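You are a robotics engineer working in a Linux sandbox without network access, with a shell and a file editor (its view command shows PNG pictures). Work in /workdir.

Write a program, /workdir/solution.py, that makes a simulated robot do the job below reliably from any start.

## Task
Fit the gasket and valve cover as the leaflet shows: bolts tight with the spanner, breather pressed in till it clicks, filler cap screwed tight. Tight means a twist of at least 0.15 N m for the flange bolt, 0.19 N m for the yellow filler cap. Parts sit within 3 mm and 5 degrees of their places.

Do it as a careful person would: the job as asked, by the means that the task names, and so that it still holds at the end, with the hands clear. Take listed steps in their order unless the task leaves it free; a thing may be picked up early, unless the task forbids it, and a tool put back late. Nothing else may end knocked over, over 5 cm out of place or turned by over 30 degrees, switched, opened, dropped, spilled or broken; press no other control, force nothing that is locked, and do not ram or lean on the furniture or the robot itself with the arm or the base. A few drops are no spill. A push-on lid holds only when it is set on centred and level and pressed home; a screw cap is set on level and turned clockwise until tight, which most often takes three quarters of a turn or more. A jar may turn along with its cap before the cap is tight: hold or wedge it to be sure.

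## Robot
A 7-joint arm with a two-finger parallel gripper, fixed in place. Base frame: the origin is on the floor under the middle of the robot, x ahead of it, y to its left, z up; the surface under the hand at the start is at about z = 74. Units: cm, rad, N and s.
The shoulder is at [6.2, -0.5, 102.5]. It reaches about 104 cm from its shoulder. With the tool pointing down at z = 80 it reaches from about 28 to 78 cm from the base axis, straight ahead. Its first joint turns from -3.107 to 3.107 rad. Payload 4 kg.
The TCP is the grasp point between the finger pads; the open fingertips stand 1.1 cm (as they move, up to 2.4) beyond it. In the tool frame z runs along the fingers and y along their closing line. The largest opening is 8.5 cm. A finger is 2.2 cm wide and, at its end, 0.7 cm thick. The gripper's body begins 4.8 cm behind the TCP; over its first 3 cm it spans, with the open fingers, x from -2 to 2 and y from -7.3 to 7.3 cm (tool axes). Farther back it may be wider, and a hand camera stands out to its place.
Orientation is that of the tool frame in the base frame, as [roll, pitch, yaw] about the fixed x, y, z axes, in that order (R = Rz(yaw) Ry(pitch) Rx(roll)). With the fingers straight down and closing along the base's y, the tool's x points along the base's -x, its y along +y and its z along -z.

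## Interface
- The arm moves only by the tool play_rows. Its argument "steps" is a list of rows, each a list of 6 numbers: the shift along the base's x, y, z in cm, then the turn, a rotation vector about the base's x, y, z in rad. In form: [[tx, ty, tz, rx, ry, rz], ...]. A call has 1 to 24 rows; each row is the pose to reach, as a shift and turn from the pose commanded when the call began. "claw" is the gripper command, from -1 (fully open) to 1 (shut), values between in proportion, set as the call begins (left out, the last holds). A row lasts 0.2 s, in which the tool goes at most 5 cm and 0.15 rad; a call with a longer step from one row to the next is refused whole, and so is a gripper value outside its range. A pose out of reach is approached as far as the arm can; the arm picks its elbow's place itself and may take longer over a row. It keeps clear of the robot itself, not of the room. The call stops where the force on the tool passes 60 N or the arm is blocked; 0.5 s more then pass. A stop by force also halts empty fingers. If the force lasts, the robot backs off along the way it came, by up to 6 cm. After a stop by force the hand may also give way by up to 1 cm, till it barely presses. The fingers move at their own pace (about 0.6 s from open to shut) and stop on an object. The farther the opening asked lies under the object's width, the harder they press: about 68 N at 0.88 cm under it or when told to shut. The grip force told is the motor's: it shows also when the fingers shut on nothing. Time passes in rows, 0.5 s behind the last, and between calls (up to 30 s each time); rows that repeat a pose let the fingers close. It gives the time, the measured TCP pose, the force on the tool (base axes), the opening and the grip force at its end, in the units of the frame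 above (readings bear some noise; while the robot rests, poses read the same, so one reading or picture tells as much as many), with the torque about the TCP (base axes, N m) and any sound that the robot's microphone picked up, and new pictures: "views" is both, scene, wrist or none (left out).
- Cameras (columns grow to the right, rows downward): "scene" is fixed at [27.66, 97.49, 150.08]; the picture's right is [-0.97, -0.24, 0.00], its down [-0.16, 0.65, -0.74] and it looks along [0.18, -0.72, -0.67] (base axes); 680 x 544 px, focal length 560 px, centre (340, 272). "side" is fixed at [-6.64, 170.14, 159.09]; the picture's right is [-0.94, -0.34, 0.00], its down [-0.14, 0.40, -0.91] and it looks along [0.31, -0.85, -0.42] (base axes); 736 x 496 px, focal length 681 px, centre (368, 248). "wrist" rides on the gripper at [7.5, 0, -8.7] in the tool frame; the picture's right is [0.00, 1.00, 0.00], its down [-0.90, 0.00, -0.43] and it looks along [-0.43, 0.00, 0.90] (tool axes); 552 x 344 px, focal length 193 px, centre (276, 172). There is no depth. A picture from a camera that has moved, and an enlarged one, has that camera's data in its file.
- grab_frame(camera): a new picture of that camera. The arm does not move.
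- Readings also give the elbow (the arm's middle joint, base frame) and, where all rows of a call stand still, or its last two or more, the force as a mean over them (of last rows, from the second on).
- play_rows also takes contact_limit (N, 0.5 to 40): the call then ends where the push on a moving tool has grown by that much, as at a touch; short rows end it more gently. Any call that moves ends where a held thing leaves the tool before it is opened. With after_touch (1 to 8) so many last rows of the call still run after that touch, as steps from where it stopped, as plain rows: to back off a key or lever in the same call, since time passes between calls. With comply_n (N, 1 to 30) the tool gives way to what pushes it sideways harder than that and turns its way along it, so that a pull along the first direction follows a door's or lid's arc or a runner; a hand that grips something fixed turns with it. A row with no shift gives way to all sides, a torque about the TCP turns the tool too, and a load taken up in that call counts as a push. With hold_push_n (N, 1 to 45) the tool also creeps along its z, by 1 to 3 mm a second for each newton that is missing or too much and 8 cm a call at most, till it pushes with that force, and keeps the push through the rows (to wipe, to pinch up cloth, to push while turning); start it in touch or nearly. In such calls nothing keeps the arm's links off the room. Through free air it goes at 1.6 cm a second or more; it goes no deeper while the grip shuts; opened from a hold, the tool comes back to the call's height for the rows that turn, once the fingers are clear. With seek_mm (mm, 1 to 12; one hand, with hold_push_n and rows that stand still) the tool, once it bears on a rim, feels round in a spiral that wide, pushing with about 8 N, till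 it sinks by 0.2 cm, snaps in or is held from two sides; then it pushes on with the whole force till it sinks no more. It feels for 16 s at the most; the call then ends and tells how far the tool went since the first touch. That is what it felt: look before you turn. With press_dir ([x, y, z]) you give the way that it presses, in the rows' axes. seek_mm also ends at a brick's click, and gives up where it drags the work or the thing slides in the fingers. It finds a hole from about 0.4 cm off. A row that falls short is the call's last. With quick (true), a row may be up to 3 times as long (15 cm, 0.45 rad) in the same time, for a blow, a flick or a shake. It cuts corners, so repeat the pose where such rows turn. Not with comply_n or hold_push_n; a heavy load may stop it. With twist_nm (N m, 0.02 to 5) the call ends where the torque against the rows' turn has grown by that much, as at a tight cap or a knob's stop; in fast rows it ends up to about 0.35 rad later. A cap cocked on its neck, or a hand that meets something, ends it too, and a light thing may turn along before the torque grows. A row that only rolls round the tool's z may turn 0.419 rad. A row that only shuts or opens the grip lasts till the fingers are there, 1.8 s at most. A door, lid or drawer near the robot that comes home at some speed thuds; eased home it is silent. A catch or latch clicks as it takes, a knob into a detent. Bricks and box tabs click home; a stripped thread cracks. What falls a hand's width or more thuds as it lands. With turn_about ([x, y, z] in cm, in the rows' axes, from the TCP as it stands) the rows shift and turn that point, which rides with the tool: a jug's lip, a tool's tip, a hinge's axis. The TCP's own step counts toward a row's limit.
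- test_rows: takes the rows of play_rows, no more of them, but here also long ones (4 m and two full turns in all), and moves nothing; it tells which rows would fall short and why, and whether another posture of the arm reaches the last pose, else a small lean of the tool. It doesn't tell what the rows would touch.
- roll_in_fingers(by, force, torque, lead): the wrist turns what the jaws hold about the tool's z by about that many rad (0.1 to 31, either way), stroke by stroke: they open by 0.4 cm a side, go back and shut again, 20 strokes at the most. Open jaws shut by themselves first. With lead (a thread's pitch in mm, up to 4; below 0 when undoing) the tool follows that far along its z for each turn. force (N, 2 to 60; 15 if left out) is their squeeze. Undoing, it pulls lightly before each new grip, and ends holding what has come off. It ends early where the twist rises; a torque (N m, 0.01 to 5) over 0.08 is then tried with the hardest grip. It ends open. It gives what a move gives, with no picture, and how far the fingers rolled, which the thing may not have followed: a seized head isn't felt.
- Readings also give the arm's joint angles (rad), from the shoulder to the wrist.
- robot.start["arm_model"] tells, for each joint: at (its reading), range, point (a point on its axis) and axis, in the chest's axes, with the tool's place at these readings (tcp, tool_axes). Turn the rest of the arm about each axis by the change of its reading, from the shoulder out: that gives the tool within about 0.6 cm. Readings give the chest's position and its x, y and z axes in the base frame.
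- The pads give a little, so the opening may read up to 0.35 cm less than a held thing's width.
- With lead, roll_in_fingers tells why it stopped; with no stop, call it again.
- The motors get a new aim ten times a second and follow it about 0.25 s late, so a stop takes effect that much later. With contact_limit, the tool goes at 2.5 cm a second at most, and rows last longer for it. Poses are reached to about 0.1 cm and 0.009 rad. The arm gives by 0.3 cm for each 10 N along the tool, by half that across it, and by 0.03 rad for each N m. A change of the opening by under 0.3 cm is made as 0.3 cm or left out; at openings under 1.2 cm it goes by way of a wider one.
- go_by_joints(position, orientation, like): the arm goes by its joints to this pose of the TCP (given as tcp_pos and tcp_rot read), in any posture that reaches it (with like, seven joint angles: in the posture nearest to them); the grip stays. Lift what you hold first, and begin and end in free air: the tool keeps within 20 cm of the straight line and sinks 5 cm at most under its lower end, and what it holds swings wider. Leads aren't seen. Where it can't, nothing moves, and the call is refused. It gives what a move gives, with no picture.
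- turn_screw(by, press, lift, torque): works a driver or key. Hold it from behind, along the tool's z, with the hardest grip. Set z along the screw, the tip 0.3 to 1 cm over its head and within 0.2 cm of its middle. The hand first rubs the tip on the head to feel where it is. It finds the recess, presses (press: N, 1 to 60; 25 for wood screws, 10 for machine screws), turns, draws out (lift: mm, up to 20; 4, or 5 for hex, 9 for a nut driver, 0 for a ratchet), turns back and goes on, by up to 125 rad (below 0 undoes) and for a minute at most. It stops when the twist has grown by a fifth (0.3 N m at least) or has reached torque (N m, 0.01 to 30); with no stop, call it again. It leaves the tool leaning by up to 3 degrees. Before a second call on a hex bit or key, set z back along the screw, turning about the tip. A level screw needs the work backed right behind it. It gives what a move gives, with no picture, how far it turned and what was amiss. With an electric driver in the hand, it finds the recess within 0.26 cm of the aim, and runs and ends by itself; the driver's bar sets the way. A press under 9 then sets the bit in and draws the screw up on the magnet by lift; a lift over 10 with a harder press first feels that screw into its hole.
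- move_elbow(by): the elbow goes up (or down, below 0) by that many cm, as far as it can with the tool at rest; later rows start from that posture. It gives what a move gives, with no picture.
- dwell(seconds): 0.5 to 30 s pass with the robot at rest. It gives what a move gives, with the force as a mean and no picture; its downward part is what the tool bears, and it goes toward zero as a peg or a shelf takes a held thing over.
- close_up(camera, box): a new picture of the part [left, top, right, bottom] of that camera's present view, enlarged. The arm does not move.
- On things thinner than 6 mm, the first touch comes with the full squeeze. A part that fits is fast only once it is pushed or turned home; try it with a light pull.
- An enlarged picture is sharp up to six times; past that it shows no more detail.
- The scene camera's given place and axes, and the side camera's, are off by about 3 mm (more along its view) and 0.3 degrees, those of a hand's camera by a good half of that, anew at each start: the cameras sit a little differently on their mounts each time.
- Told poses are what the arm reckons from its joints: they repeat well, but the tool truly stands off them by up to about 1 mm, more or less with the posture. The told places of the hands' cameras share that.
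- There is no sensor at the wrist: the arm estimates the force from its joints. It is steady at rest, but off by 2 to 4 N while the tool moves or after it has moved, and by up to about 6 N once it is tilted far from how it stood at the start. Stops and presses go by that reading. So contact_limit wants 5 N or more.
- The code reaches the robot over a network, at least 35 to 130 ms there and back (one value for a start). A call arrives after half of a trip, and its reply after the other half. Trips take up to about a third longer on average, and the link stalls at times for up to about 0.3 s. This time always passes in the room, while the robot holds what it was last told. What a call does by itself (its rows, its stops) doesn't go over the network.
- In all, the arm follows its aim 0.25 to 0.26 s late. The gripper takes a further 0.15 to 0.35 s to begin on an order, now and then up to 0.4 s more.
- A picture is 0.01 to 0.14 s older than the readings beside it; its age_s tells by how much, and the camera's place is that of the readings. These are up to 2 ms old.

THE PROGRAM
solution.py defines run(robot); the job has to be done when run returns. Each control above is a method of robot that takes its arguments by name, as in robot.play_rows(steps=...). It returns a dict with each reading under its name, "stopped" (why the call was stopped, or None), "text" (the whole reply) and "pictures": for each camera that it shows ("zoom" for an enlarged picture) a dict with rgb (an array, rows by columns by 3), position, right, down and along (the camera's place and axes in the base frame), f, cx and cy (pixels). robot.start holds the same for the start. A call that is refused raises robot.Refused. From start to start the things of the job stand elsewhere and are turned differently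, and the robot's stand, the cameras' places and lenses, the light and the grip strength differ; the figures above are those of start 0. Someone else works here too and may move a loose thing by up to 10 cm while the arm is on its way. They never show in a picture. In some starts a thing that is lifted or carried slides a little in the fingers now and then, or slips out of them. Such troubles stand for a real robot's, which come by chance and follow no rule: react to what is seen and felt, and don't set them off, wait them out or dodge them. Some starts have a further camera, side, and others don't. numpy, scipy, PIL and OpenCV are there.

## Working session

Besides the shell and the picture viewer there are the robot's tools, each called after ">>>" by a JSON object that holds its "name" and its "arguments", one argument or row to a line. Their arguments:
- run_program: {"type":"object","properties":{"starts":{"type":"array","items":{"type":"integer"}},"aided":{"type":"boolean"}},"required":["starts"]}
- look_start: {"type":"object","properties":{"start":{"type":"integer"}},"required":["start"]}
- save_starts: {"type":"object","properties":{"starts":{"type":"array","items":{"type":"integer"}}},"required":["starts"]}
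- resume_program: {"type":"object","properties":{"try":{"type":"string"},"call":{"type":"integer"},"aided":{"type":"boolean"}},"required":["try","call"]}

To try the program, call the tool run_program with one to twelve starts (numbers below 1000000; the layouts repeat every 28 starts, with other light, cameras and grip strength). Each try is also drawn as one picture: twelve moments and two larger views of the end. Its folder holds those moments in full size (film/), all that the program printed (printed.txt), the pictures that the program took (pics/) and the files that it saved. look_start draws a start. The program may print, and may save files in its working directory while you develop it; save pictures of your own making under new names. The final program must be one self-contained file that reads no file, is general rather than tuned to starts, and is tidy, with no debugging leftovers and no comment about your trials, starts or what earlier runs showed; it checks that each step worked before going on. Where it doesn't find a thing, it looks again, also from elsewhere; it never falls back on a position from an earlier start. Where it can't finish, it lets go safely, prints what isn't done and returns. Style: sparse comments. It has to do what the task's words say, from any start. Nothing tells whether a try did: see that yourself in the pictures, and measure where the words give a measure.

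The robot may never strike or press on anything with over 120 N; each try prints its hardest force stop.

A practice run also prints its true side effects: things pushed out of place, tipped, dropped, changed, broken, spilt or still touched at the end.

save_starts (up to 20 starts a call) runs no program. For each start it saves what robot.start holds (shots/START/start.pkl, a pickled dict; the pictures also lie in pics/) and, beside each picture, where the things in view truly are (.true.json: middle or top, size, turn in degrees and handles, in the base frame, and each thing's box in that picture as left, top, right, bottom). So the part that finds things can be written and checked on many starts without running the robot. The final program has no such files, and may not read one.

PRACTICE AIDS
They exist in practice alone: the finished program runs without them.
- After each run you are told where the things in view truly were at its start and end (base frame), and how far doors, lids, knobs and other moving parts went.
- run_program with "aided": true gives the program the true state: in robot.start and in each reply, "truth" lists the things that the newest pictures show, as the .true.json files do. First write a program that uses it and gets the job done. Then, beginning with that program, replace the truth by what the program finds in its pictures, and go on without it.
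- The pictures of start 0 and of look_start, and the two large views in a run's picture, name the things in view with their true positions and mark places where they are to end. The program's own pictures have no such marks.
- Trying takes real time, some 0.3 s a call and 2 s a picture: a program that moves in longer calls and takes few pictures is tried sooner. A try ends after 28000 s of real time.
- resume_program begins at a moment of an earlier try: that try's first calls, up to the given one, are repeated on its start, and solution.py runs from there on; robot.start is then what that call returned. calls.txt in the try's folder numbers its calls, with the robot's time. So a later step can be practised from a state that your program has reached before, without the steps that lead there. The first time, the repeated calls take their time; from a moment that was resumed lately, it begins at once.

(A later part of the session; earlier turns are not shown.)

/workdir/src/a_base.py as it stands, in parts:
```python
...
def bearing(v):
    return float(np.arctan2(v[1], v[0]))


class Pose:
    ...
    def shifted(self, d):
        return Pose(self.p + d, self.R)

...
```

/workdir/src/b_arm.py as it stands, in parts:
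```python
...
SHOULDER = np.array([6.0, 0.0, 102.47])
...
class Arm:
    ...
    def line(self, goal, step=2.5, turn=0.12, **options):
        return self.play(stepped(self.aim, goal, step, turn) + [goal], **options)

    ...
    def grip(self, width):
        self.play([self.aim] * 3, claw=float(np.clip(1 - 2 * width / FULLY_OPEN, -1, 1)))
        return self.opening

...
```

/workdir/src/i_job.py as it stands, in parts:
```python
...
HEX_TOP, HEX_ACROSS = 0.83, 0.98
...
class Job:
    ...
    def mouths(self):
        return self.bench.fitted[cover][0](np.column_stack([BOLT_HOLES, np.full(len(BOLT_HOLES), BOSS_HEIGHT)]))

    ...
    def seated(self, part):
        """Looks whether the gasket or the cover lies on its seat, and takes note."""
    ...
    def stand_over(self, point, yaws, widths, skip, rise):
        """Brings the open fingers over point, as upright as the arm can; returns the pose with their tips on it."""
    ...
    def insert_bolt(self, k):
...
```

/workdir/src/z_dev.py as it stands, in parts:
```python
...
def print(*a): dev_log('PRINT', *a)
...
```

```bash
cd /workdir; cat src/b_arm.py | sed -n '1,348p'
```

```text
# ---------------------------------------------------------------- the arm's shape

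SHOULDER = np.array([6.0, 0.0, 102.47])
UPPER_ARM = np.array([0.0, -1.18, 42.07])
FOREARM = np.array([0.0, 1.30, 31.44])
HAND_LENGTH = 30.94
JOINT_LOW = np.array([-3.05, -2.19, -3.05, 0.08, -3.05, -2.04, -3.05])
JOINT_HIGH = np.array([3.05, 2.19, 3.05, 2.53, 3.05, 2.04, 3.05])
LEVERS = np.array([70, 70, 40, 50, 35, 35, 12])
FULLY_OPEN = 8.5
GIVE = 0.03  # cm for each newton along the tool


class Trouble(Exception):
    """A step went wrong and may be tried again."""


class Missing(Trouble):
    """A thing was looked for all over, in vain."""


class Askew(Trouble):
    """The spanner stands on edge or leans on something."""


def fingertip(width):
    """How far the fingertips stand beyond the TCP at this opening."""
    return np.sqrt(5.71 ** 2 - (width / 2 - 0.62) ** 2) - 3.32


def forward(q):
    R = rot(Z * q[0]) @ rot(Y * q[1])
    elbow = SHOULDER + R @ UPPER_ARM
    R = R @ rot(-Z * q[2]) @ rot(Y * q[3])
    wrist = elbow + R @ FOREARM
    R = R @ rot(-Z * q[4]) @ rot(Y * q[5]) @ rot(Z * (np.pi - q[6]))
    return elbow, wrist, Pose(wrist + R[:, 2] * HAND_LENGTH, R)


def inverse(pose, swivel):
    """The postures that reach pose with the third joint at swivel."""
    w = pose.p - pose.R[:, 2] * HAND_LENGTH - SHOULDER
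    twist = rot(-Z * swivel)
    u = UPPER_ARM @ twist
    k = (w @ w - u @ u - FOREARM @ FOREARM) / 2 - u[1] * FOREARM[1]
    k /= FOREARM[2] * np.hypot(u[0], u[2])
    if abs(k) > 1:
        return []
    bend = np.arctan2(u[0], u[2]) + np.arccos(k)
    lower = twist @ rot(Y * bend)
    v = UPPER_ARM + lower @ FOREARM
    out = w[0] ** 2 + w[1] ** 2 - v[1] ** 2
    if out <= 0:
        return []
    q1 = bearing(w) - np.arctan2(v[1], np.sqrt(out))
    q2 = np.arctan2(np.sqrt(out), w[2]) - np.arctan2(v[0], v[2])
    W = (rot(Z * q1) @ rot(Y * q2) @ lower).T @ pose.R
    q5, q6 = -np.arctan2(W[1, 2], W[0, 2]), np.arccos(np.clip(W[2, 2], -1, 1))
    q7 = np.pi - np.arctan2(W[2, 1], -W[2, 0])
    return [wrap(np.array([q1, q2, swivel, bend, q5 + flip, sign * q6, q7 + flip]))
            for flip, sign in ((0, 1), (np.pi, -1))]


def slack(q):
    return min((q - JOINT_LOW).min(), (JOINT_HIGH - q).min())


def awkwardness(q):
    room = np.minimum(q - JOINT_LOW, JOINT_HIGH - q)
    return (0.6 * abs(q[2]) + 12 * np.sum(np.maximum(0.45 - room, 0) ** 2)
            + 30 * max(0.3 - abs(q[5]), 0) ** 2 + 0.15 * abs(q[4]))


def posture(pose, margin=0.12):
    """The easiest posture for pose, or None."""
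    best = None
    for swivel in (0, 0.35, -0.35, 0.7, -0.7, 1.1, -1.1):
        if best is not None and awkwardness(best) < 0.6 * abs(swivel):
            break
        for q in inverse(pose, swivel):
            if slack(q) > margin and (best is None or awkwardness(q) < awkwardness(best)):
                best = q
    return best


def follow(q, poses, margin=0.06):
    """The posture after passing through poses from q, or None where a joint runs out."""
    for pose in poses:
        options = inverse(pose, q[2])
        if not options:
            return None
        nearest = min(options, key=lambda o: np.abs(o - q).max())
        if np.abs(nearest - q).max() > 1.0 or slack(nearest) < margin:
            return None
        q = nearest
    return q


def straightened(q0, q1, depth=3):
    """Postures on from q0 to q1, between which joint moves keep the tool near the straight line."""
    q, aim = (q0 + q1) / 2, (forward(q0)[2].p + forward(q1)[2].p) / 2
    if not depth or (np.linalg.norm(forward(q)[2].p - aim) < 3.5 and np.abs(q1 - q0)[:6].max() < 1.5):
        return [q1]
    for _ in range(5):
        p = forward(q)[2].p
        J = np.column_stack([(forward(q + 1e-4 * e)[2].p - p) / 1e-4 for e in np.eye(7)])
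        q = np.clip(q + J.T @ np.linalg.solve(J @ J.T + 30 * np.eye(3), aim - p), JOINT_LOW + 0.2, JOINT_HIGH - 0.2)
    return straightened(q0, q, depth - 1) + straightened(q, q1, depth - 1)


def between(a, b, n):
    d, v = b.p - a.p, rotvec(b.R @ a.R.T)
    return [a.turned(v * k / n).shifted(d * k / n) for k in range(1, n + 1)]


def stepped(a, b, step, turn):
    n = max(np.linalg.norm(b.p - a.p) / step, np.linalg.norm(rotvec(b.R @ a.R.T)) / turn, 1)
    return between(a, b, int(np.ceil(n)))


def balls(xs, ys, zs, radius):
    points = np.stack(np.meshgrid(xs, ys, zs), -1).reshape(-1, 3)
    return np.column_stack([points, np.full(len(points), radius)])


def carried(pose, spheres):
    return np.column_stack([pose(spheres[:, :3]), spheres[:, 3]])


HAND_BODY = np.vstack([
    balls([0], [-2, 0, 2], [-6.8], 2.1), balls([0], [0], [-9.5, -12], 4.0),
    balls([0], [0], [-16, -20, -24, -28], 4.9), balls([8.1], [0], [-10], 2.1),
    balls([5.5], [0], [-11.3], 1.2), balls([-5], [0], [-9.4, -11], 2.2),
    balls([5.5], [-3, 0, 3], [-16.5, -19], 2.6)])


@lru_cache(maxsize=64)
def hand_spheres(width):
    """Spheres (x, y, z, radius) that fill the hand, in the tool frame."""
    h, tip, sides = width / 2, fingertip(width), np.array([-1, 1])
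    knuckle, hinge = np.array([h + 2.5, tip - 5.0]), np.array([5.5 + 0.25 * h, -6.4])
    parts = [HAND_BODY,
             balls(np.linspace(-0.77, 0.77, 5), sides * (h + 0.33), tip - np.arange(0.33, 3.8, 0.45), 0.33),
             balls([-0.4, 0.4], sides * (h + 0.95), tip - np.arange(1.05, 4, 0.5), 0.37),
             balls([-1.2, 0, 1.2], sides * (h + 0.8), [tip - 4.5, tip - 5.7], 0.8)]
    for t in np.linspace(0, 1, 5):
        y, z = knuckle + t * (hinge - knuckle)
        parts.append(balls(sides * (0.6 + 0.4 * t), sides * y, [z], 0.85 + 0.25 * t))
    parts.append(balls([-0.8, 0.8], sides * (4.5 + 0.35 * h), [-8.2], 1.4))
    return np.vstack(parts)


class Boxes:
    """Obstacles, each given as a frame and two opposite corners in it."""

    def __init__(self, items):
        self.centre = np.array([f((np.array(lo) + hi) / 2) for f, lo, hi in items])
        self.half = np.array([(np.array(hi) - lo) / 2 for _, lo, hi in items])
        self.R = np.array([f.R for f, _, _ in items])

    def gaps(self, spheres, first=0):
        d = np.abs((spheres[None, :, :3] - self.centre[:, None]) @ self.R) - self.half[:, None]
        d = np.linalg.norm(np.maximum(d, 0), axis=2) + np.minimum(d.max(2), 0)
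        return d[first:].min(0) - spheres[:, 3]

    def hit(self, origin, rays):
        """How far each ray goes till it meets a box, and which box that is."""
        depth, which = np.full(rays.shape[:-1], np.inf), np.full(rays.shape[:-1], -1)
        for k, (centre, half, R) in enumerate(zip(self.centre, self.half, self.R)):
            slope = 1 / (rays @ R + 1e-9)
            middle, reach = (centre - origin) @ R * slope, half * np.abs(slope)
            enter, leave = (middle - reach).max(-1), (middle + reach).min(-1)
            nearer = (enter > 0) & (enter <= leave) & (enter < depth)
            depth[nearer], which[nearer] = enter[nearer], k
        return depth, which

    def to_arm(self, q, spheres):
        elbow, wrist, tool = forward(q)
        links = np.column_stack([np.linspace(elbow, wrist, 7), np.full(7, 6.0)])
        return self.gaps(np.vstack([carried(tool, spheres), links])).min()


# ---------------------------------------------------------------- moving and looking

class Arm:
    def __init__(self, robot):
        self.robot, self.heard, self.dropped = robot, "", False
        self.note(robot.start)
        self.aim = self.pose
        self.cameras = {name: View(p) for name, p in robot.start["pictures"].items()}
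        self.told_mount = self.pose.inv() * self.cameras["wrist"].told
        self.correction = {name: Pose() for name in self.cameras}
        self.gain = {name: np.ones(3) for name in self.cameras}

    @property
    def mount(self):
        return self.told_mount * self.correction["wrist"]

    def note(self, reply):
        self.reply = reply
        self.pose = Pose(reply["tcp_pos"], Rotation.from_euler("xyz", reply["tcp_rot"]).as_matrix())
        self.q = np.array(reply["joint angles"])
        self.opening = reply["opening"]
        self.heard += reply["text"].partition("heard:")[2].partition("\n")[0]
        self.dropped |= "left the tool" in reply["text"]
        self.force, self.torque = np.array(reply["ft_force"]), np.array(reply["torque"])
        return reply

    def call(self, name, **arguments):
        reply = self.note(getattr(self.robot, name)(**arguments))
        self.aim = self.pose
        return reply["stopped"]

    def play(self, poses, **options):
        """Runs through poses, one to a row where they are near enough; returns why it stopped, or None."""
        poses = [p for a, b in zip([self.aim] + poses, poses) for p in stepped(a, b, 4.5, 0.14)]
        for first in range(0, len(poses), 24):
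            part = poses[first:first + 24]
            steps = [np.r_[p.p - self.aim.p, rotvec(p.R @ self.aim.R.T)].tolist() for p in part]
            reply = self.note(self.robot.play_rows(steps=steps, **options))
            self.aim = part[-1]
            short = "out of reach" in reply["text"]
            if reply["stopped"] or short or "seek_mm" in options:
                self.aim = self.pose
            elif "hold_push_n" in options:
                self.aim = self.aim.at_height(self.pose.p[2] - GIVE * options["hold_push_n"])
            if reply["stopped"] or short:
                return reply["stopped"] or "out of reach"
        return None

    def line(self, goal, step=2.5, turn=0.12, **options):
        return self.play(stepped(self.aim, goal, step, turn) + [goal], **options)

    def shift(self, d, **options):
        return self.line(self.aim.shifted(d), **options)

    def lift(self, goal, **options):
        """Rises to goal in as many pulls as it takes: at full stretch the shoulder barely lifts a load."""
        for _ in range(5):
            stop = self.line(goal, **options)
            if not stop or "blocked" not in stop:
                return stop
        return None

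    @property
    def roll(self):
        """The upright hand's yaw, counted from where its camera points away from the shoulder."""
        return wrap(self.pose.yaw - bearing(self.pose.p - SHOULDER))

    def roll_to(self, roll, **options):
        angles = np.linspace(0, roll - self.roll, int(abs(roll - self.roll) / 0.138) + 2)
        return self.play([self.aim.turned(Z * a) for a in np.r_[angles[1:], angles[-1]]], **options)

    def settle(self, goal, tip=(0, 0, 2), **options):
        """Goes to goal and trims the aim until the point tip of the tool is there."""
        stop = self.line(goal, **options)
        for _ in range(2):
            miss = goal(tip) - self.pose(tip)
            if stop or np.abs(miss).max() < 0.06:
                break
            stop = self.play([self.aim.shifted(np.clip(miss, -0.2, 0.2))] * 2)
        return stop

    def grip(self, width):
        self.play([self.aim] * 3, claw=float(np.clip(1 - 2 * width / FULLY_OPEN, -1, 1)))
        return self.opening

    def swing(self, goal, q):
        angles = Rotation.from_matrix(goal.R).as_euler("xyz")
        try:
            stop = self.call("go_by_joints", position=goal.p.tolist(), orientation=angles.tolist(), like=q.tolist())
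            self.aim = self.pose if stop else goal
        except self.robot.Refused as refusal:
            say("refused", refusal, self.q, q)  # DEV
            way = np.linspace(self.q, q, int(np.abs(q - self.q).sum() / 0.04) + 2)
            stop = self.play([forward(at)[2] for at in way[1:]] + [goal], contact_limit=25)
        if stop:
            raise Trouble("the arm was stopped on its way: %s" % stop)

    def route(self, goal, q, obstacles, spheres):
        """A clear way that rises at either end as far as needed, as (first pose, postures, last pose); or None."""
        def raised(pose, at, height):
            inwards = -heading(bearing(pose.p - SHOULDER))
            for pull in (0, 0.25, -0.25, 0.6):
                up = pose.shifted(height * (Z + pull * inwards))
                there = follow(at, between(pose, up, 3), 0.02) if height else at
                if there is not None:
                    return height, up, there, obstacles.to_arm(there, spheres)
            return None

        starts, ends = ([r for r in (raised(p, at, h) for h in (0, 5, 10, 16, 24, 32)) if r]
                        for p, at in ((self.aim, self.q), (goal, q)))
        routes = sorted(((a, b) for a in starts for b in ends), key=lambda r: r[0][0] + r[1][0])
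        for (_, start, q0, gap0), (_, end, q1, gap1) in routes:
            stops = straightened(q0, q1)
            way = [at for a, b in zip([q0] + stops, stops)
                   for at in np.linspace(a, b, int((np.abs(b - a) * LEVERS).max() / 2) + 2)]
            gone = 0.3 * np.arange(len(way))
            wanted = np.minimum(3.0, np.minimum(gap0 + gone, gap1 + gone[::-1]) - 0.3)
            if all(obstacles.to_arm(at, spheres) >= gap for at, gap in zip(way, wanted)):
                return start, stops if np.abs(q1 - q0).max() > 0.25 else [], end
        return None

    def go(self, goal, obstacles, q, load=np.zeros((0, 4))):
        """Travels to goal, to arrive in the posture q."""
        spheres = np.vstack([hand_spheres(round(self.opening, 1)), load])
        for _ in range(3):
            route = self.route(goal, q, obstacles, spheres)
            if route or self.shift(4 * Z, contact_limit=25):
                break
        if not route:
            raise Trouble("there is no clear way for the arm")
        start, stops, end = route
        if start.p[2] > self.aim.p[2] + 1 and self.lift(start):
            raise Trouble("the arm could not rise")
        for at in stops:
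            self.swing(end if at is stops[-1] else forward(at)[2], at)
        if not stops and self.line(end) or end.p[2] > goal.p[2] + 1 and self.line(goal):
            raise Trouble("the arm was stopped on its way")
        if np.linalg.norm(self.pose.p - goal.p) > 0.5 or np.linalg.norm(rotvec(self.pose.R @ goal.R.T)) > 0.05:
            raise Trouble("the arm did not reach its pose")

    def snap(self, points, camera="wrist", margin=0.0):
        """An enlarged picture that shows the points with margin (cm) around them."""
        view = self.cameras[camera]
        view.pose = self.pose * self.mount if camera == "wrist" else view.told * self.correction[camera]
        points = np.atleast_2d(points)
        uv = np.clip(view.project(points) + 0.5, 0, view.size)
        pad = margin * view.f / max(((points - view.pose.p) @ view.pose.R[:, 2]).min(), 3)
        low, high = uv.min(0) - pad, uv.max(0) + pad
        half = view.size * np.clip(((high - low) / view.size).max(), 1 / 6, 1) / 2
        middle = np.clip((low + high) / 2, half, view.size - half)
        box = [int(round(v)) for v in np.r_[middle - half, middle + half]]
        reply = self.robot.close_up(camera=camera, box=box)
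        view = View(reply["pictures"]["zoom"], self.correction[camera])
        view.rgb = np.clip(view.rgb * self.gain[camera], 0, 255).astype(np.uint8)
        view.tool, view.opening = self.pose, self.opening
        dev_picture(reply, view, camera)  # DEV
        return view

    def eye(self, target, distance, yaw, tilt):
        """The tool pose from which the hand camera sees target clear of the fingers, tilted from straight above."""
        ahead = 0.14
        sight = np.array([-np.sin(ahead), 0, np.cos(ahead)])
        pose = down(ORIGIN, yaw).turned(np.cross(heading(yaw), Z) * ahead).turned(tilt)
        return pose.shifted(target - pose(self.mount.p + distance * sight))
```

```bash
cd /workdir; sed -n '81,120p' src/z_dev.py | cut -c1-220; cat exp/none.py; cat build.sh; cat src/a_base.py | sed -n '1,114p' | grep -E "^(def|class|    def|import|from)" 
```

```text
    if isinstance(x, tuple) and x and x[0] == 'POSE': return Pose(x[1], x[2])
    if isinstance(x, tuple) and x and x[0] == 'PART': return (PARTS + (stick,))[x[1]]
    if isinstance(x, tuple) and x and x[0] == 'HOLD': return HOLDS[PARTS[x[1]]][x[2]]
    if isinstance(x, tuple) and x and x[0] == 'ARR': return np.array(x[1])
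    if isinstance(x, dict): return {dev_dec(k): dev_dec(v) for k, v in x.items()}
    if isinstance(x, list): return [dev_dec(v) for v in x]
    return x
def dev_mark(job, name):
    dev_log('MARK', name, job.arm.robot.n, DEV.get('name'), 'cpu %.0f' % time.process_time())
    open('state_%s.txt' % name, 'w').write(repr(dev_enc(dict(step=DEV.get('step'), n=job.arm.robot.n, arm=dict(correction=job.arm.correction, gain=job.arm.gain, aim=job.arm.aim), bench=vars(job.bench), hand=vars(job.hand
STATE = None
INJECT = {}
SEED = 0
STOP = 99
def dev_steps(job, steps):
    DEV['job'], DEV['troubles'], first = job, [], 0
    if STATE:
        s = dev_dec(STATE); first = s['step']
        for o, k in ((job.arm, 'arm'), (job.bench, 'bench'), (job.hand, 'hand'), (job, 'job')): vars(o).update({a: b for a, b in s[k].items() if b is not None})
        job.arm.robot.n += s['n']
    def wrapped(i, name, step):
        def f():
            again = DEV.get('step') == i
            DEV['step'], DEV['name'], DEV['again'] = i, name, DEV['again'] + 'r' if again else ''
            dev_mark(job, str(i) + DEV['again']); step()
        return name, f
    return [wrapped(i, *s) for i, s in enumerate(steps)][first:STOP]
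def dev_trouble(name, trouble):
    dev_log('# TROUBLE', name, trouble); DEV['troubles'].append('%d %s' % (DEV['step'], str(trouble)[:60]))
import builtins
def print(*a): dev_log('PRINT', *a)
def dev_end(steps):
    builtins.print('FAILED at ' + steps[0] if steps else 'DONE', '; '.join(DEV['troubles']))
    dev_log('# END', 'FAILED at ' + steps[0] if steps else 'DONE')

#!/bin/bash
# build.sh exp.py [run_dir_prefix mark]
cd /workdir
cat $(ls src/[a-y]_*.py) src/z_dev.py $1 > solution.py
if [ -n "$2" ]; then d=$(ls -d runs/$2* | head -1); echo "STATE = $(cat $d/state_$3.txt)" >> solution.py; echo $d $(grep "MARK $3 " $d/log.txt); fi
python3 -c "exec(open('/workdir/solution.py').read())" && date
from contextlib import suppress
from functools import lru_cache, partial
from itertools import islice, product
import numpy as np
import cv2
from scipy.optimize import least_squares, minimize
from scipy.ndimage import gaussian_filter, maximum_filter
from scipy.spatial import ConvexHull
from scipy.spatial.transform import Rotation
def unit(v):
def wrap(a, period=2 * np.pi):
def rot(v):
def rotvec(R):
def heading(a):
def bearing(v):
class Pose:
    def __init__(self, p=(0, 0, 0), R=None):
    def __mul__(self, other):
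    def __call__(self, points):
    def inv(self):
    def shifted(self, d):
    def at_height(self, z):
    def turned(self, v, about=None):
    def yaw(self):
def flat(p, yaw):
def down(p, yaw):
class View:
    def __init__(self, picture, correction=None):
    def project(self, points):
    def ray(self, uv):
    def on_level(self, uv, z):
    def inside(self, uv, margin=0):
    def plan(self, frame, half, step):
```

```bash
cd /workdir; cat > exp/drop.py <<'E'
STOP = 5
def drop_test(self, k):
    arm, mouth = self.arm, self.mouths[k]
    if len(self.bench.fitted[bolt]) == k: self.insert_bolt(k)
    b = self.bench.fitted[bolt][k]
    pose = self.stand_over(b.p + 0.3 * Z, [bearing(mouth - SHOULDER) + 0.52], (HEX_ACROSS, 2.2), b, 2.0)
    rng = np.random.default_rng(1); out = []
    for h, n in ((0.4, 25), (1.2, 20), (2.6, 30)):
        for i in range(n):
            arm.line(pose, step=1.0)
            if arm.grip(0.6) < 0.8:
                builtins.print('GONE before', h, i, out); return
            d = np.r_[rng.uniform(-0.06, 0.06, 2), h]
            arm.line(pose.shifted(d), step=0.5, contact_limit=10)
            f = arm.force[2]
            arm.heard = ''
            arm.grip(2.4)
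            if arm.heard or f < -6: out.append((h, i, arm.heard, round(float(f), 1)))
            if len(out) > 5: builtins.print('many', out); return
    builtins.print('survived', out, self.seated(cover))
Job.fit_bolt = drop_test
E
./build.sh exp/drop.py
```

```text
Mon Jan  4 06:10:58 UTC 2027
```

>>> {"name": "run_program", "arguments": {
  "starts": [84,90,95,85,89,91]
}}

```text
start 84: the program ran to its end; ended at 349 s after 177 calls; force stops 0; side effects: none; picture: runs/033_start84/film.png
truly, at the start (base frame, cm): cork gasket middle [61.0, -15.5, 75.5], turned -90.0 degrees; small valve cover middle [69.2, 46.9, 76.7], turned -96.0 degrees; flange bolt middle [38.5, 38.8, 74.5], turned 159.0 degrees; flange bolt middle [53.8, 51.8, 74.5], turned -82.0 degrees; flange bolt middle [37.3, 21.7, 74.5], turned -129.0 degrees; flange bolt middle [52.2, 36.6, 74.5], turned 111.0 degrees; breather valve middle [43.6, 3.3, 75.0], turned -87.0 degrees; yellow filler cap middle [51.6, 61.7, 75.7], turned 63.0 degrees; combination spanner middle [44.5, -12.0, 75.8], turned -90.0 degrees
truly, at the end (base frame, cm): cork gasket middle [62.0, 15.0, 82.0], turned -90.0 degrees; small valve cover middle [62.0, 15.0, 84.8], turned -90.0 degrees; flange bolt middle [55.6, 24.5, 84.3], turned 116.0 degrees; flange bolt middle [53.7, 51.8, 74.5], turned -146.0 degrees; flange bolt middle [37.3, 21.7, 74.5], turned -129.0 degrees; flange bolt middle [52.2, 36.6, 74.5], turned 111.0 degrees; breather valve middle [43.6, 3.3, 75.0], turned -87.0 degrees; yellow filler cap middle [51.6, 61.7, 75.7], turned 63.0 degrees; combination spanner middle [44.5, -12.0, 75.8], turned -90.0 degrees
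many [(0.4, 0, '', -7.3), (0.4, 1, '', -7.6), (0.4, 6, '', -8.8), (0.4, 8, '', -6.5), (0.4, 11, '', -10.1), (0.4, 12, '', -6.6)]
DONE

start 90: the program ran to its end; ended at 715 s after 446 calls; force stops 0; side effects: none; picture: runs/033_start90/film.png
truly, at the start (base frame, cm): cork gasket middle [51.0, -0.5, 75.5], turned -90.0 degrees; small valve cover middle [52.8, 66.0, 76.7], turned 89.0 degrees; flange bolt middle [58.5, 45.3, 74.9], turned 62.0 degrees; flange bolt middle [44.9, 47.8, 74.5], turned 93.0 degrees; flange bolt middle [50.4, 14.7, 74.5], turned -68.0 degrees; flange bolt middle [29.4, 18.1, 74.5], turned -96.0 degrees; breather valve middle [30.7, 62.8, 74.9], turned 104.0 degrees; yellow filler cap middle [39.7, 31.7, 75.7], turned 64.0 degrees; combination spanner middle [34.5, 3.0, 75.8], turned -90.0 degrees
truly, at the end (base frame, cm): cork gasket middle [51.9, 30.0, 82.0], turned -90.0 degrees; small valve cover middle [51.9, 30.0, 84.8], turned -90.0 degrees; flange bolt middle [58.5, 45.3, 74.9], turned 62.0 degrees; flange bolt middle [44.9, 47.8, 74.5], turned 93.0 degrees; flange bolt middle [45.6, 39.5, 84.3], turned -105.0 degrees; breather valve middle [30.7, 62.8, 74.9], turned 104.0 degrees; yellow filler cap middle [39.7, 31.7, 75.7], turned 64.0 degrees; combination spanner middle [34.5, 3.0, 75.8], turned -90.0 degrees
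survived [] True
DONE

start 95: the program ran to its end; ended at 367 s after 176 calls; force stops 0; side effects: none; picture: runs/033_start95/film.png
truly, at the start (base frame, cm): cork gasket middle [56.0, -15.5, 75.5], turned -90.0 degrees; small valve cover middle [58.2, 48.8, 76.7], turned 75.0 degrees; flange bolt middle [47.0, 16.0, 74.9], turned -163.0 degrees; flange bolt middle [35.5, 36.7, 74.5], turned 160.0 degrees; flange bolt middle [43.5, 28.8, 74.5], turned 118.0 degrees; flange bolt middle [33.2, 29.6, 74.5], turned -86.0 degrees; breather valve middle [38.2, 25.7, 74.9], turned 114.0 degrees; yellow filler cap middle [38.6, 48.4, 75.7], turned -91.0 degrees
truly, at the end (base frame, cm): cork gasket middle [57.0, 15.0, 82.0], turned -90.0 degrees; small valve cover middle [57.0, 14.9, 84.8], turned -90.0 degrees; flange bolt middle [47.0, 16.0, 74.9], turned -163.0 degrees; flange bolt middle [35.5, 36.7, 74.5], turned 160.0 degrees; flange bolt middle [43.5, 28.8, 74.5], turned 118.0 degrees; flange bolt middle [50.6, 24.5, 84.3], turned 120.0 degrees; breather valve middle [38.2, 25.7, 74.9], turned 114.0 degrees; yellow filler cap middle [38.6, 48.4, 75.7], turned -91.0 degrees; combination spanner middle [39.5, -12.0, 75.8], turned -90.0 degrees
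many [(0.4, 1, '', -7.3), (0.4, 2, '', -6.9), (0.4, 4, '', -7.3), (0.4, 6, '', -10.2), (0.4, 9, '', -10.5), (0.4, 11, '', -9.9)]
DONE

start 85: the program ran to its end; ended at 410 s after 217 calls; force stops 0; side effects: none; picture: runs/033_start85/film.png
truly, at the start (base frame, cm): cork gasket middle [61.0, -10.5, 75.5], turned -90.0 degrees; small valve cover middle [58.2, 62.7, 76.7], turned 112.0 degrees; flange bolt middle [40.2, 59.4, 74.5], turned -169.0 degrees; flange bolt middle [48.3, 22.1, 74.5], turned -128.0 degrees; flange bolt middle [39.6, 4.6, 74.5], turned -102.0 degrees; flange bolt middle [51.8, 29.9, 74.9], turned -179.0 degrees; breather valve middle [45.5, 35.6, 74.9], turned -65.0 degrees; yellow filler cap middle [56.5, 41.7, 75.7], turned -95.0 degrees
truly, at the end (base frame, cm): cork gasket middle [62.0, 20.0, 82.0], turned -90.0 degrees; small valve cover middle [62.0, 20.0, 84.8], turned -90.0 degrees; flange bolt middle [40.2, 59.4, 74.5], turned -169.0 degrees; flange bolt middle [48.3, 22.1, 74.5], turned -128.0 degrees; flange bolt middle [55.6, 29.5, 84.3], turned 121.0 degrees; flange bolt middle [51.8, 29.9, 74.9], turned -179.0 degrees; breather valve middle [45.5, 35.6, 74.9], turned -65.0 degrees; yellow filler cap middle [56.5, 41.7, 75.7], turned -95.0 degrees; combination spanner middle [44.5, -7.0, 75.8], turned -90.0 degrees
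many [(0.4, 6, '', -6.4), (0.4, 10, '', -6.3), (0.4, 12, '', -9.1), (0.4, 13, '', -6.4), (0.4, 14, '', -6.6), (0.4, 16, '', -6.7)]
DONE

start 89: the program ran to its end; ended at 393 s after 217 calls; force stops 0; side effects: none; picture: runs/033_start89/film.png
truly, at the start (base frame, cm): cork gasket middle [66.0, -10.5, 75.5], turned -90.0 degrees; small valve cover middle [68.0, 52.3, 76.7], turned -104.0 degrees; flange bolt middle [42.3, 19.9, 74.3], turned -175.0 degrees; flange bolt middle [44.5, 38.3, 74.5], turned 157.0 degrees; flange bolt middle [43.6, 8.6, 74.5], turned 43.0 degrees; flange bolt middle [46.0, 30.4, 74.5], turned 178.0 degrees; breather valve middle [46.8, 35.8, 74.9], turned -130.0 degrees; yellow filler cap middle [46.9, 56.8, 75.7], turned -176.0 degrees
truly, at the end (base frame, cm): cork gasket middle [67.1, 20.0, 81.9], turned -90.0 degrees; small valve cover middle [67.1, 20.0, 84.8], turned -90.0 degrees; flange bolt middle [42.3, 19.9, 74.3], turned -175.0 degrees; flange bolt middle [44.5, 38.3, 74.5], turned 157.0 degrees; flange bolt middle [43.6, 8.6, 74.5], turned 43.0 degrees; flange bolt middle [60.6, 29.5, 84.3], turned -1.0 degrees; breather valve middle [46.8, 35.8, 74.9], turned -130.0 degrees; yellow filler cap middle [46.9, 56.8, 75.7], turned -176.0 degrees; combination spanner middle [49.5, -7.0, 75.8], turned -90.0 degrees; leaflet middle [89.0, 13.8, 87.3], turned -102.0 degrees
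many [(0.4, 12, '', -6.1), (0.4, 14, '', -7.1), (0.4, 15, '', -8.3), (0.4, 16, '', -7.3), (0.4, 17, '', -7.4), (0.4, 20, '', -7.6)]
DONE

start 91: the program ran to its end; ended at 329 s after 162 calls; force stops 0; side effects: none; picture: runs/033_start91/film.png
truly, at the start (base frame, cm): cork gasket middle [66.0, -15.5, 75.5], turned -90.0 degrees; small valve cover middle [68.2, 36.8, 76.7], turned -179.0 degrees; flange bolt middle [44.0, 39.5, 74.5], turned 162.0 degrees; flange bolt middle [44.0, 4.0, 74.5], turned -161.0 degrees; flange bolt middle [52.7, 1.0, 74.5], turned 130.0 degrees; flange bolt middle [56.2, 18.4, 74.5], turned 49.0 degrees; breather valve middle [49.5, 52.2, 74.9], turned -73.0 degrees; yellow filler cap middle [65.4, 51.1, 75.7], turned 41.0 degrees; combination spanner middle [49.5, -12.0, 75.8], turned -90.0 degrees
truly, at the end (base frame, cm): cork gasket middle [67.0, 15.0, 82.0], turned -90.0 degrees; small valve cover middle [67.0, 15.0, 84.8], turned -90.0 degrees; flange bolt middle [44.0, 39.5, 74.5], turned 162.0 degrees; flange bolt middle [60.6, 24.5, 84.3], turned -125.0 degrees; flange bolt middle [52.7, 1.0, 74.5], turned 130.0 degrees; flange bolt middle [56.2, 18.4, 74.5], turned 49.0 degrees; breather valve middle [49.5, 52.2, 74.9], turned -73.0 degrees; yellow filler cap middle [65.4, 51.1, 75.7], turned 41.0 degrees; combination spanner middle [49.5, -12.0, 75.8], turned -90.0 degrees
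many [(0.4, 1, '', -7.2), (0.4, 2, '', -7.9), (0.4, 3, '', -7.7), (0.4, 4, '', -8.0), (0.4, 5, '', -7.7), (0.4, 6, '', -8.5)]
DONE
```

```bash
cd /workdir; grep drop_test runs/033_start90/log.txt | sed -n '8,16p;290,298p' | cut -c1-190;  grep drop_test runs/033_start84/log.txt | sed -n '1,12p' | cut -c1-190
```

```text
143 291.4 play {'claw': 0.44} [45.56, 39.47, 89.14] [-3.14, -0.002, 1.302] F [0.6, -0.4, -0.4] T [-0.24, 0.04, -0.16] o 2.4 0.1  ['mean force: [0.65, -0.39, -0.46]'] grip/drop_test q [0.775,
144 292.4 play {} [45.56, 39.44, 88.77] [-3.14, -0.002, 1.302] F [0.3, 0.4, -0.4] T [-0.09, -0.06, -0.08] o 2.4 0.1   drop_test/f q [0.775, 0.724, -0.01, 1.319, 0.005, 1.098, 0.517]
145 294.0 play {'claw': 0.86} [45.59, 39.45, 88.76] [3.142, -0.002, 1.302] F [0.8, -0.1, 0.4] T [-0.26, -0.19, -0.1] o 0.99 20.7  ['mean force: [0.6, 0.1, 0.09]'] grip/drop_test q [0.775, 0.
146 295.0 play {'contact_limit': 10} [45.58, 39.45, 89.13] [-3.14, -0.002, 1.304] F [-0.1, -0.6, -1.2] T [-0.03, 0.04, -0.12] o 0.99 21.1   drop_test/f q [0.775, 0.719, -0.01, 1.314, 0.007, 
147 296.6 play {'claw': 0.44} [45.59, 39.45, 89.12] [-3.14, -0.002, 1.302] F [0.0, -0.3, -0.8] T [-0.05, 0.08, -0.17] o 2.4 0.0  ['mean force: [-0.02, -0.3, -0.81]'] grip/drop_test q [0.775,
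148 297.6 play {} [45.61, 39.46, 88.69] [-3.14, -0.002, 1.302] F [0.3, 0.6, -1.4] T [-0.18, -0.1, -0.02] o 2.4 0.1   drop_test/f q [0.773, 0.726, -0.012, 1.319, 0.007, 1.098, 0.517]
149 299.2 play {'claw': 0.86} [45.61, 39.45, 88.7] [-3.14, -0.002, 1.302] F [0.3, 0.9, -1.2] T [-0.05, -0.07, -0.17] o 0.99 38.6  ['mean force: [0.36, 0.76, -1.29]'] grip/drop_test q [0.773,
150 300.2 play {'contact_limit': 10} [45.6, 39.4, 89.17] [-3.14, -0.002, 1.302] F [0.7, 0.6, -1.6] T [-0.26, 0.05, -0.19] o 0.99 38.1   drop_test/f q [0.773, 0.719, -0.012, 1.314, 0.007, 1.1
151 301.8 play {'claw': 0.44} [45.6, 39.4, 89.17] [-3.14, -0.002, 1.302] F [0.6, 0.7, -1.5] T [-0.27, 0.05, -0.19] o 2.4 0.1  ['mean force: [0.63, 0.7, -1.56]'] grip/drop_test q [0.773, 0.71
425 672.6 play {'claw': 0.86} [45.62, 39.45, 88.71] [-3.14, 0.002, 1.302] F [5.2, 1.1, -0.9] T [-0.03, -0.28, 0.05] o 0.99 38.6  ['mean force: [3.29, 0.74, -0.71]'] grip/drop_test q [0.723, 
426 673.8 play {'contact_limit': 10} [45.62, 39.45, 88.71] [-3.14, 0.002, 1.302] F [0.1, 1.4, -0.5] T [-0.1, -0.34, 0.02] o 0.99 38.7 stopped in row 3: the force on the tool changed by as mu
427 675.4 play {'claw': 0.44} [45.62, 39.45, 88.7] [-3.14, 0.002, 1.302] F [0.0, 1.2, -0.5] T [-0.14, -0.27, 0.02] o 2.4 0.0  ['mean force: [-0.02, 1.2, -0.51]'] grip/drop_test q [0.723, 0.7
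428 676.5 play {} [45.53, 39.39, 88.83] [-3.14, 0.002, 1.302] F [-0.5, 1.2, 0.0] T [-0.22, -0.11, -0.17] o 2.4 0.0   drop_test/f q [0.723, 0.73, -0.106, 1.314, 0.079, 1.107, 0.464]
429 678.0 play {'claw': 0.86} [45.58, 39.38, 88.82] [-3.142, 0.002, 1.302] F [1.1, 0.6, 0.5] T [-0.19, -0.14, 0.0] o 0.99 20.4  ['mean force: [0.26, 0.87, 0.28]'] grip/drop_test q [0.723, 0.
430 679.3 play {'contact_limit': 10} [45.61, 39.38, 88.81] [-3.142, 0.002, 1.302] F [0.1, 0.4, 0.0] T [-0.13, -0.15, -0.01] o 0.99 20.5 stopped in row 3: the force on the tool changed by as 
431 680.9 play {'claw': 0.44} [45.52, 39.45, 88.79] [-3.142, 0.002, 1.302] F [-0.1, -0.4, 0.2] T [-0.09, 0.04, -0.04] o 2.4 0.0  ['mean force: [0.04, -0.26, 0.16]'] grip/drop_test q [0.724, 
432 681.9 play {} [45.52, 39.45, 88.8] [-3.142, 0.002, 1.302] F [0.0, -0.4, 0.2] T [-0.09, 0.05, -0.04] o 2.4 0.1   drop_test/f q [0.724, 0.73, -0.106, 1.312, 0.08, 1.107, 0.463]
433 683.5 play {'claw': 0.86} [45.61, 39.41, 88.7] [3.14, 0.002, 1.302] F [3.2, 1.0, 1.1] T [-0.37, 0.03, -0.04] o 0.99 39.3  ['mean force: [1.96, 0.49, 0.97]'] grip/drop_test q [0.724, 0.73
125 270.9 play {} [55.68, 24.55, 88.7] [3.14, -0.002, 0.981] F [0.9, 1.6, 1.7] T [-0.29, 0.09, 0.08] o 2.2 0.0   drop_test/f q [0.442, 0.714, -0.028, 1.342, 0.021, 1.084, 0.508]
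126 272.4 play {'claw': 0.86} [55.61, 24.61, 88.73] [-3.142, -0.002, 0.981] F [-1.6, 2.9, 2.1] T [-0.24, 0.08, 0.09] o 1.01 23.7  ['mean force: [-0.5, 2.27, 1.98]'] grip/drop_test q [0.442, 
127 273.5 play {'contact_limit': 10} [55.61, 24.61, 88.73] [-3.14, 0.0, 0.981] F [-1.4, 2.7, -7.3] T [-0.25, 0.12, 0.1] o 1.01 23.4   drop_test/f q [0.442, 0.716, -0.028, 1.339, 0.019, 1.089
128 275.9 play {'claw': 0.44} [55.61, 24.61, 88.72] [-3.14, 0.0, 0.981] F [0.4, 1.7, 1.3] T [-0.28, 0.01, 0.02] o 2.39 0.0  ['mean force: [0.11, 1.79, 1.02]'] grip/drop_test q [0.442, 0.716,
129 276.8 play {} [55.73, 24.62, 88.7] [-3.14, 0.0, 0.981] F [-0.2, 1.9, 1.2] T [-0.31, -0.07, 0.04] o 2.39 0.1   drop_test/f q [0.442, 0.717, -0.028, 1.333, 0.019, 1.091, 0.51]
130 278.6 play {'claw': 0.86} [55.58, 24.57, 88.68] [-3.14, -0.001, 0.983] F [-2.2, 1.7, 2.2] T [-0.21, 0.08, 0.09] o 1.01 47.1  ['mean force: [-1.36, 2.1, 1.82]'] grip/drop_test q [0.44, 0.
131 279.6 play {'contact_limit': 10} [55.59, 24.57, 88.68] [-3.14, -0.001, 0.983] F [-1.4, 2.5, -7.6] T [-0.21, 0.07, 0.11] o 1.01 45.9   drop_test/f q [0.44, 0.714, -0.03, 1.342, 0.019, 1.0
132 282.0 play {'claw': 0.44} [55.59, 24.57, 88.68] [-3.14, -0.001, 0.983] F [0.5, 1.3, 1.6] T [-0.22, 0.0, 0.08] o 2.36 0.1  ['mean force: [-0.37, 1.35, 0.73]'] grip/drop_test q [0.44, 0.71
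133 283.0 play {} [55.67, 24.57, 88.67] [-3.14, -0.001, 0.983] F [-0.6, 1.2, 2.1] T [-0.22, -0.15, 0.08] o 2.36 0.0   drop_test/f q [0.438, 0.716, -0.03, 1.339, 0.019, 1.087, 0.511]
134 284.6 play {'claw': 0.86} [55.61, 24.63, 88.76] [-3.138, -0.001, 0.983] F [-2.4, 2.2, 1.7] T [-0.13, -0.05, 0.13] o 1.01 24.4  ['mean force: [-1.67, 1.62, 1.78]'] grip/drop_test q [0.438
135 285.5 play {'contact_limit': 10} [55.62, 24.63, 88.76] [-3.136, 0.0, 0.983] F [-1.6, 3.6, -2.9] T [-0.12, -0.07, 0.13] o 1.01 24.2   drop_test/f q [0.438, 0.716, -0.031, 1.335, 0.017, 1.
136 287.5 play {'claw': 0.44} [55.61, 24.63, 88.77] [-3.138, -0.002, 0.983] F [-0.7, 1.0, 1.3] T [-0.19, -0.15, 0.15] o 2.39 0.1  ['mean force: [-0.55, 1.27, 1.38]'] grip/drop_test q [0.44, 
```

```bash
cd /workdir; for s in 84 85 89 90 91 95; do echo $s $(grep "contact_limit': 10.*drop_test/f" runs/033_start$s/log.txt | sed -E 's/.*\} \[[-0-9.]+, [-0-9.]+, ([0-9.]+)\].*/\1/' | tr '\n' ' '); grep -E "^# (laid|aim|SEEK)" runs/033_start$s/log.txt | cut -c1-110; done
```

```text
84 88.73 88.68 88.76 88.77 88.75 88.77 88.76 88.71 88.69 88.76 88.74 88.73 88.73
# laid gasket <[-0.01, -0.02, 0.09] [-0.0, -0.2, 0.0]> <[0.01, 0.0, 0.0] [0.0, 0.0, 0.0]> 0.9 0.8402652 0.02 0
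# laid cover <[0.06, 0.01, 0.01] [-0.1, -0.1, 0.1]> <[0.06, 0.01, 0.0] [0.0, 0.0, 0.1]> 0.84 0.9538875 0.09 0.
# aim bol? [0.02, -0.0, 0.28]
85 88.75 88.77 88.7 88.71 88.71 88.75 88.76 88.77 88.78 88.71 88.72 88.72 88.73 88.75 88.78 88.8 88.74
# laid gasket <[-0.03, -0.08, 0.06] [-0.1, 0.1, -0.0]> <[-0.02, -0.06, 0.0] [0.0, 0.0, 0.0]> 0.97 0.86916244 0
# laid cover <[-0.02, 0.03, -0.0] [-0.1, 0.1, 0.1]> <[-0.02, 0.03, 0.0] [0.0, 0.0, 0.1]> 0.79 0.9464203 0.06 0
# aim bol? [-0.01, -0.02, 0.29]
89 89.18 89.15 89.16 89.13 89.17 89.24 89.11 89.12 89.13 89.1 89.13 89.12 88.71 88.75 88.76 88.77 88.77 88.78 88.78 88.79 88.69
# laid gasket <[0.01, 0.06, 0.08] [-0.1, 0.1, -0.3]> <[0.0, 0.1, 0.0] [0.0, 0.0, -0.3]> 0.91 0.7976388 0.15 0.
# laid cover <[0.04, 0.01, 0.03] [-0.1, -0.0, 0.1]> <[0.04, 0.01, 0.0] [0.0, 0.0, 0.1]> 0.8 0.9435281 0.07 0.0
# aim bol? [0.03, -0.06, 0.28]
90 89.16 89.14 89.13 89.17 89.11 89.15 89.15 89.15 89.14 89.12 89.15 89.13 89.15 89.15 89.19 89.19 89.15 89.16 89.13 89.17 89.15 89.14 89.14 89.19 89.16 88.72 88.79 88.72 88.77 90.0 88.81 88.86 88.75 88.78 88.69 88.79 88.78 88.78 88.78 88.87 88.65 88.76 88.79 88.85 88.73 88.78 88.79 88.77 88.76 88.86 88.77 88.77 88.59 88.82 88.71 88.88 88.69 88.82 88.71 88.8 88.83 88.81 88.66 88.79 88.72 88.84 88.68 88.87 88.68 88.81 88.7 88.88 88.71 88.81 88.7
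# laid gasket <[0.02, -0.03, -0.05] [0.1, 0.2, 0.0]> <[0.01, -0.02, 0.0] [0.0, 0.0, 0.0]> 0.94 0.8837536 0.03 
# laid cover <[-0.04, 0.02, -0.11] [0.1, 0.0, -0.0]> <[-0.04, 0.0, 0.0] [0.0, 0.0, -0.0]> 0.81 0.954549 0.04 0
# aim bol? [-0.04, -0.06, 0.31]
# laid cover <[-0.04, 0.06, -0.07] [0.0, 0.1, -0.1]> <[-0.04, 0.05, 0.0] [0.0, 0.0, -0.1]> 0.77 0.9503927 0.09
91 89.15 88.76 88.77 88.77 88.78 88.78 88.79
# laid gasket <[0.01, 0.01, 0.03] [-0.0, -0.1, 0.0]> <[0.02, 0.02, 0.0] [0.0, 0.0, 0.0]> 0.96 0.8707528 0.03 0
# laid cover <[0.01, -0.05, -0.02] [-0.5, -0.0, 0.1]> <[0.0, -0.05, 0.0] [0.0, 0.0, 0.2]> 0.78 0.94543666 0.08
# aim bol? [-0.05, 0.04, 0.28]
95 88.73 88.73 88.73 88.73 88.74 88.73 88.74 88.74 88.74 88.75 88.75 88.76
# laid gasket <[0.04, 0.05, 0.13] [-0.8, 0.8, 0.0]> <[0.02, 0.06, 0.0] [0.0, 0.0, -0.0]> 0.93 0.8437079 0.07 0
# laid cover <[-0.01, -0.05, -0.04] [-0.1, 0.1, -0.2]> <[-0.01, -0.05, 0.0] [0.0, 0.0, -0.2]> 0.85 0.94162065 
# aim bol? [-0.04, 0.02, 0.29]
```

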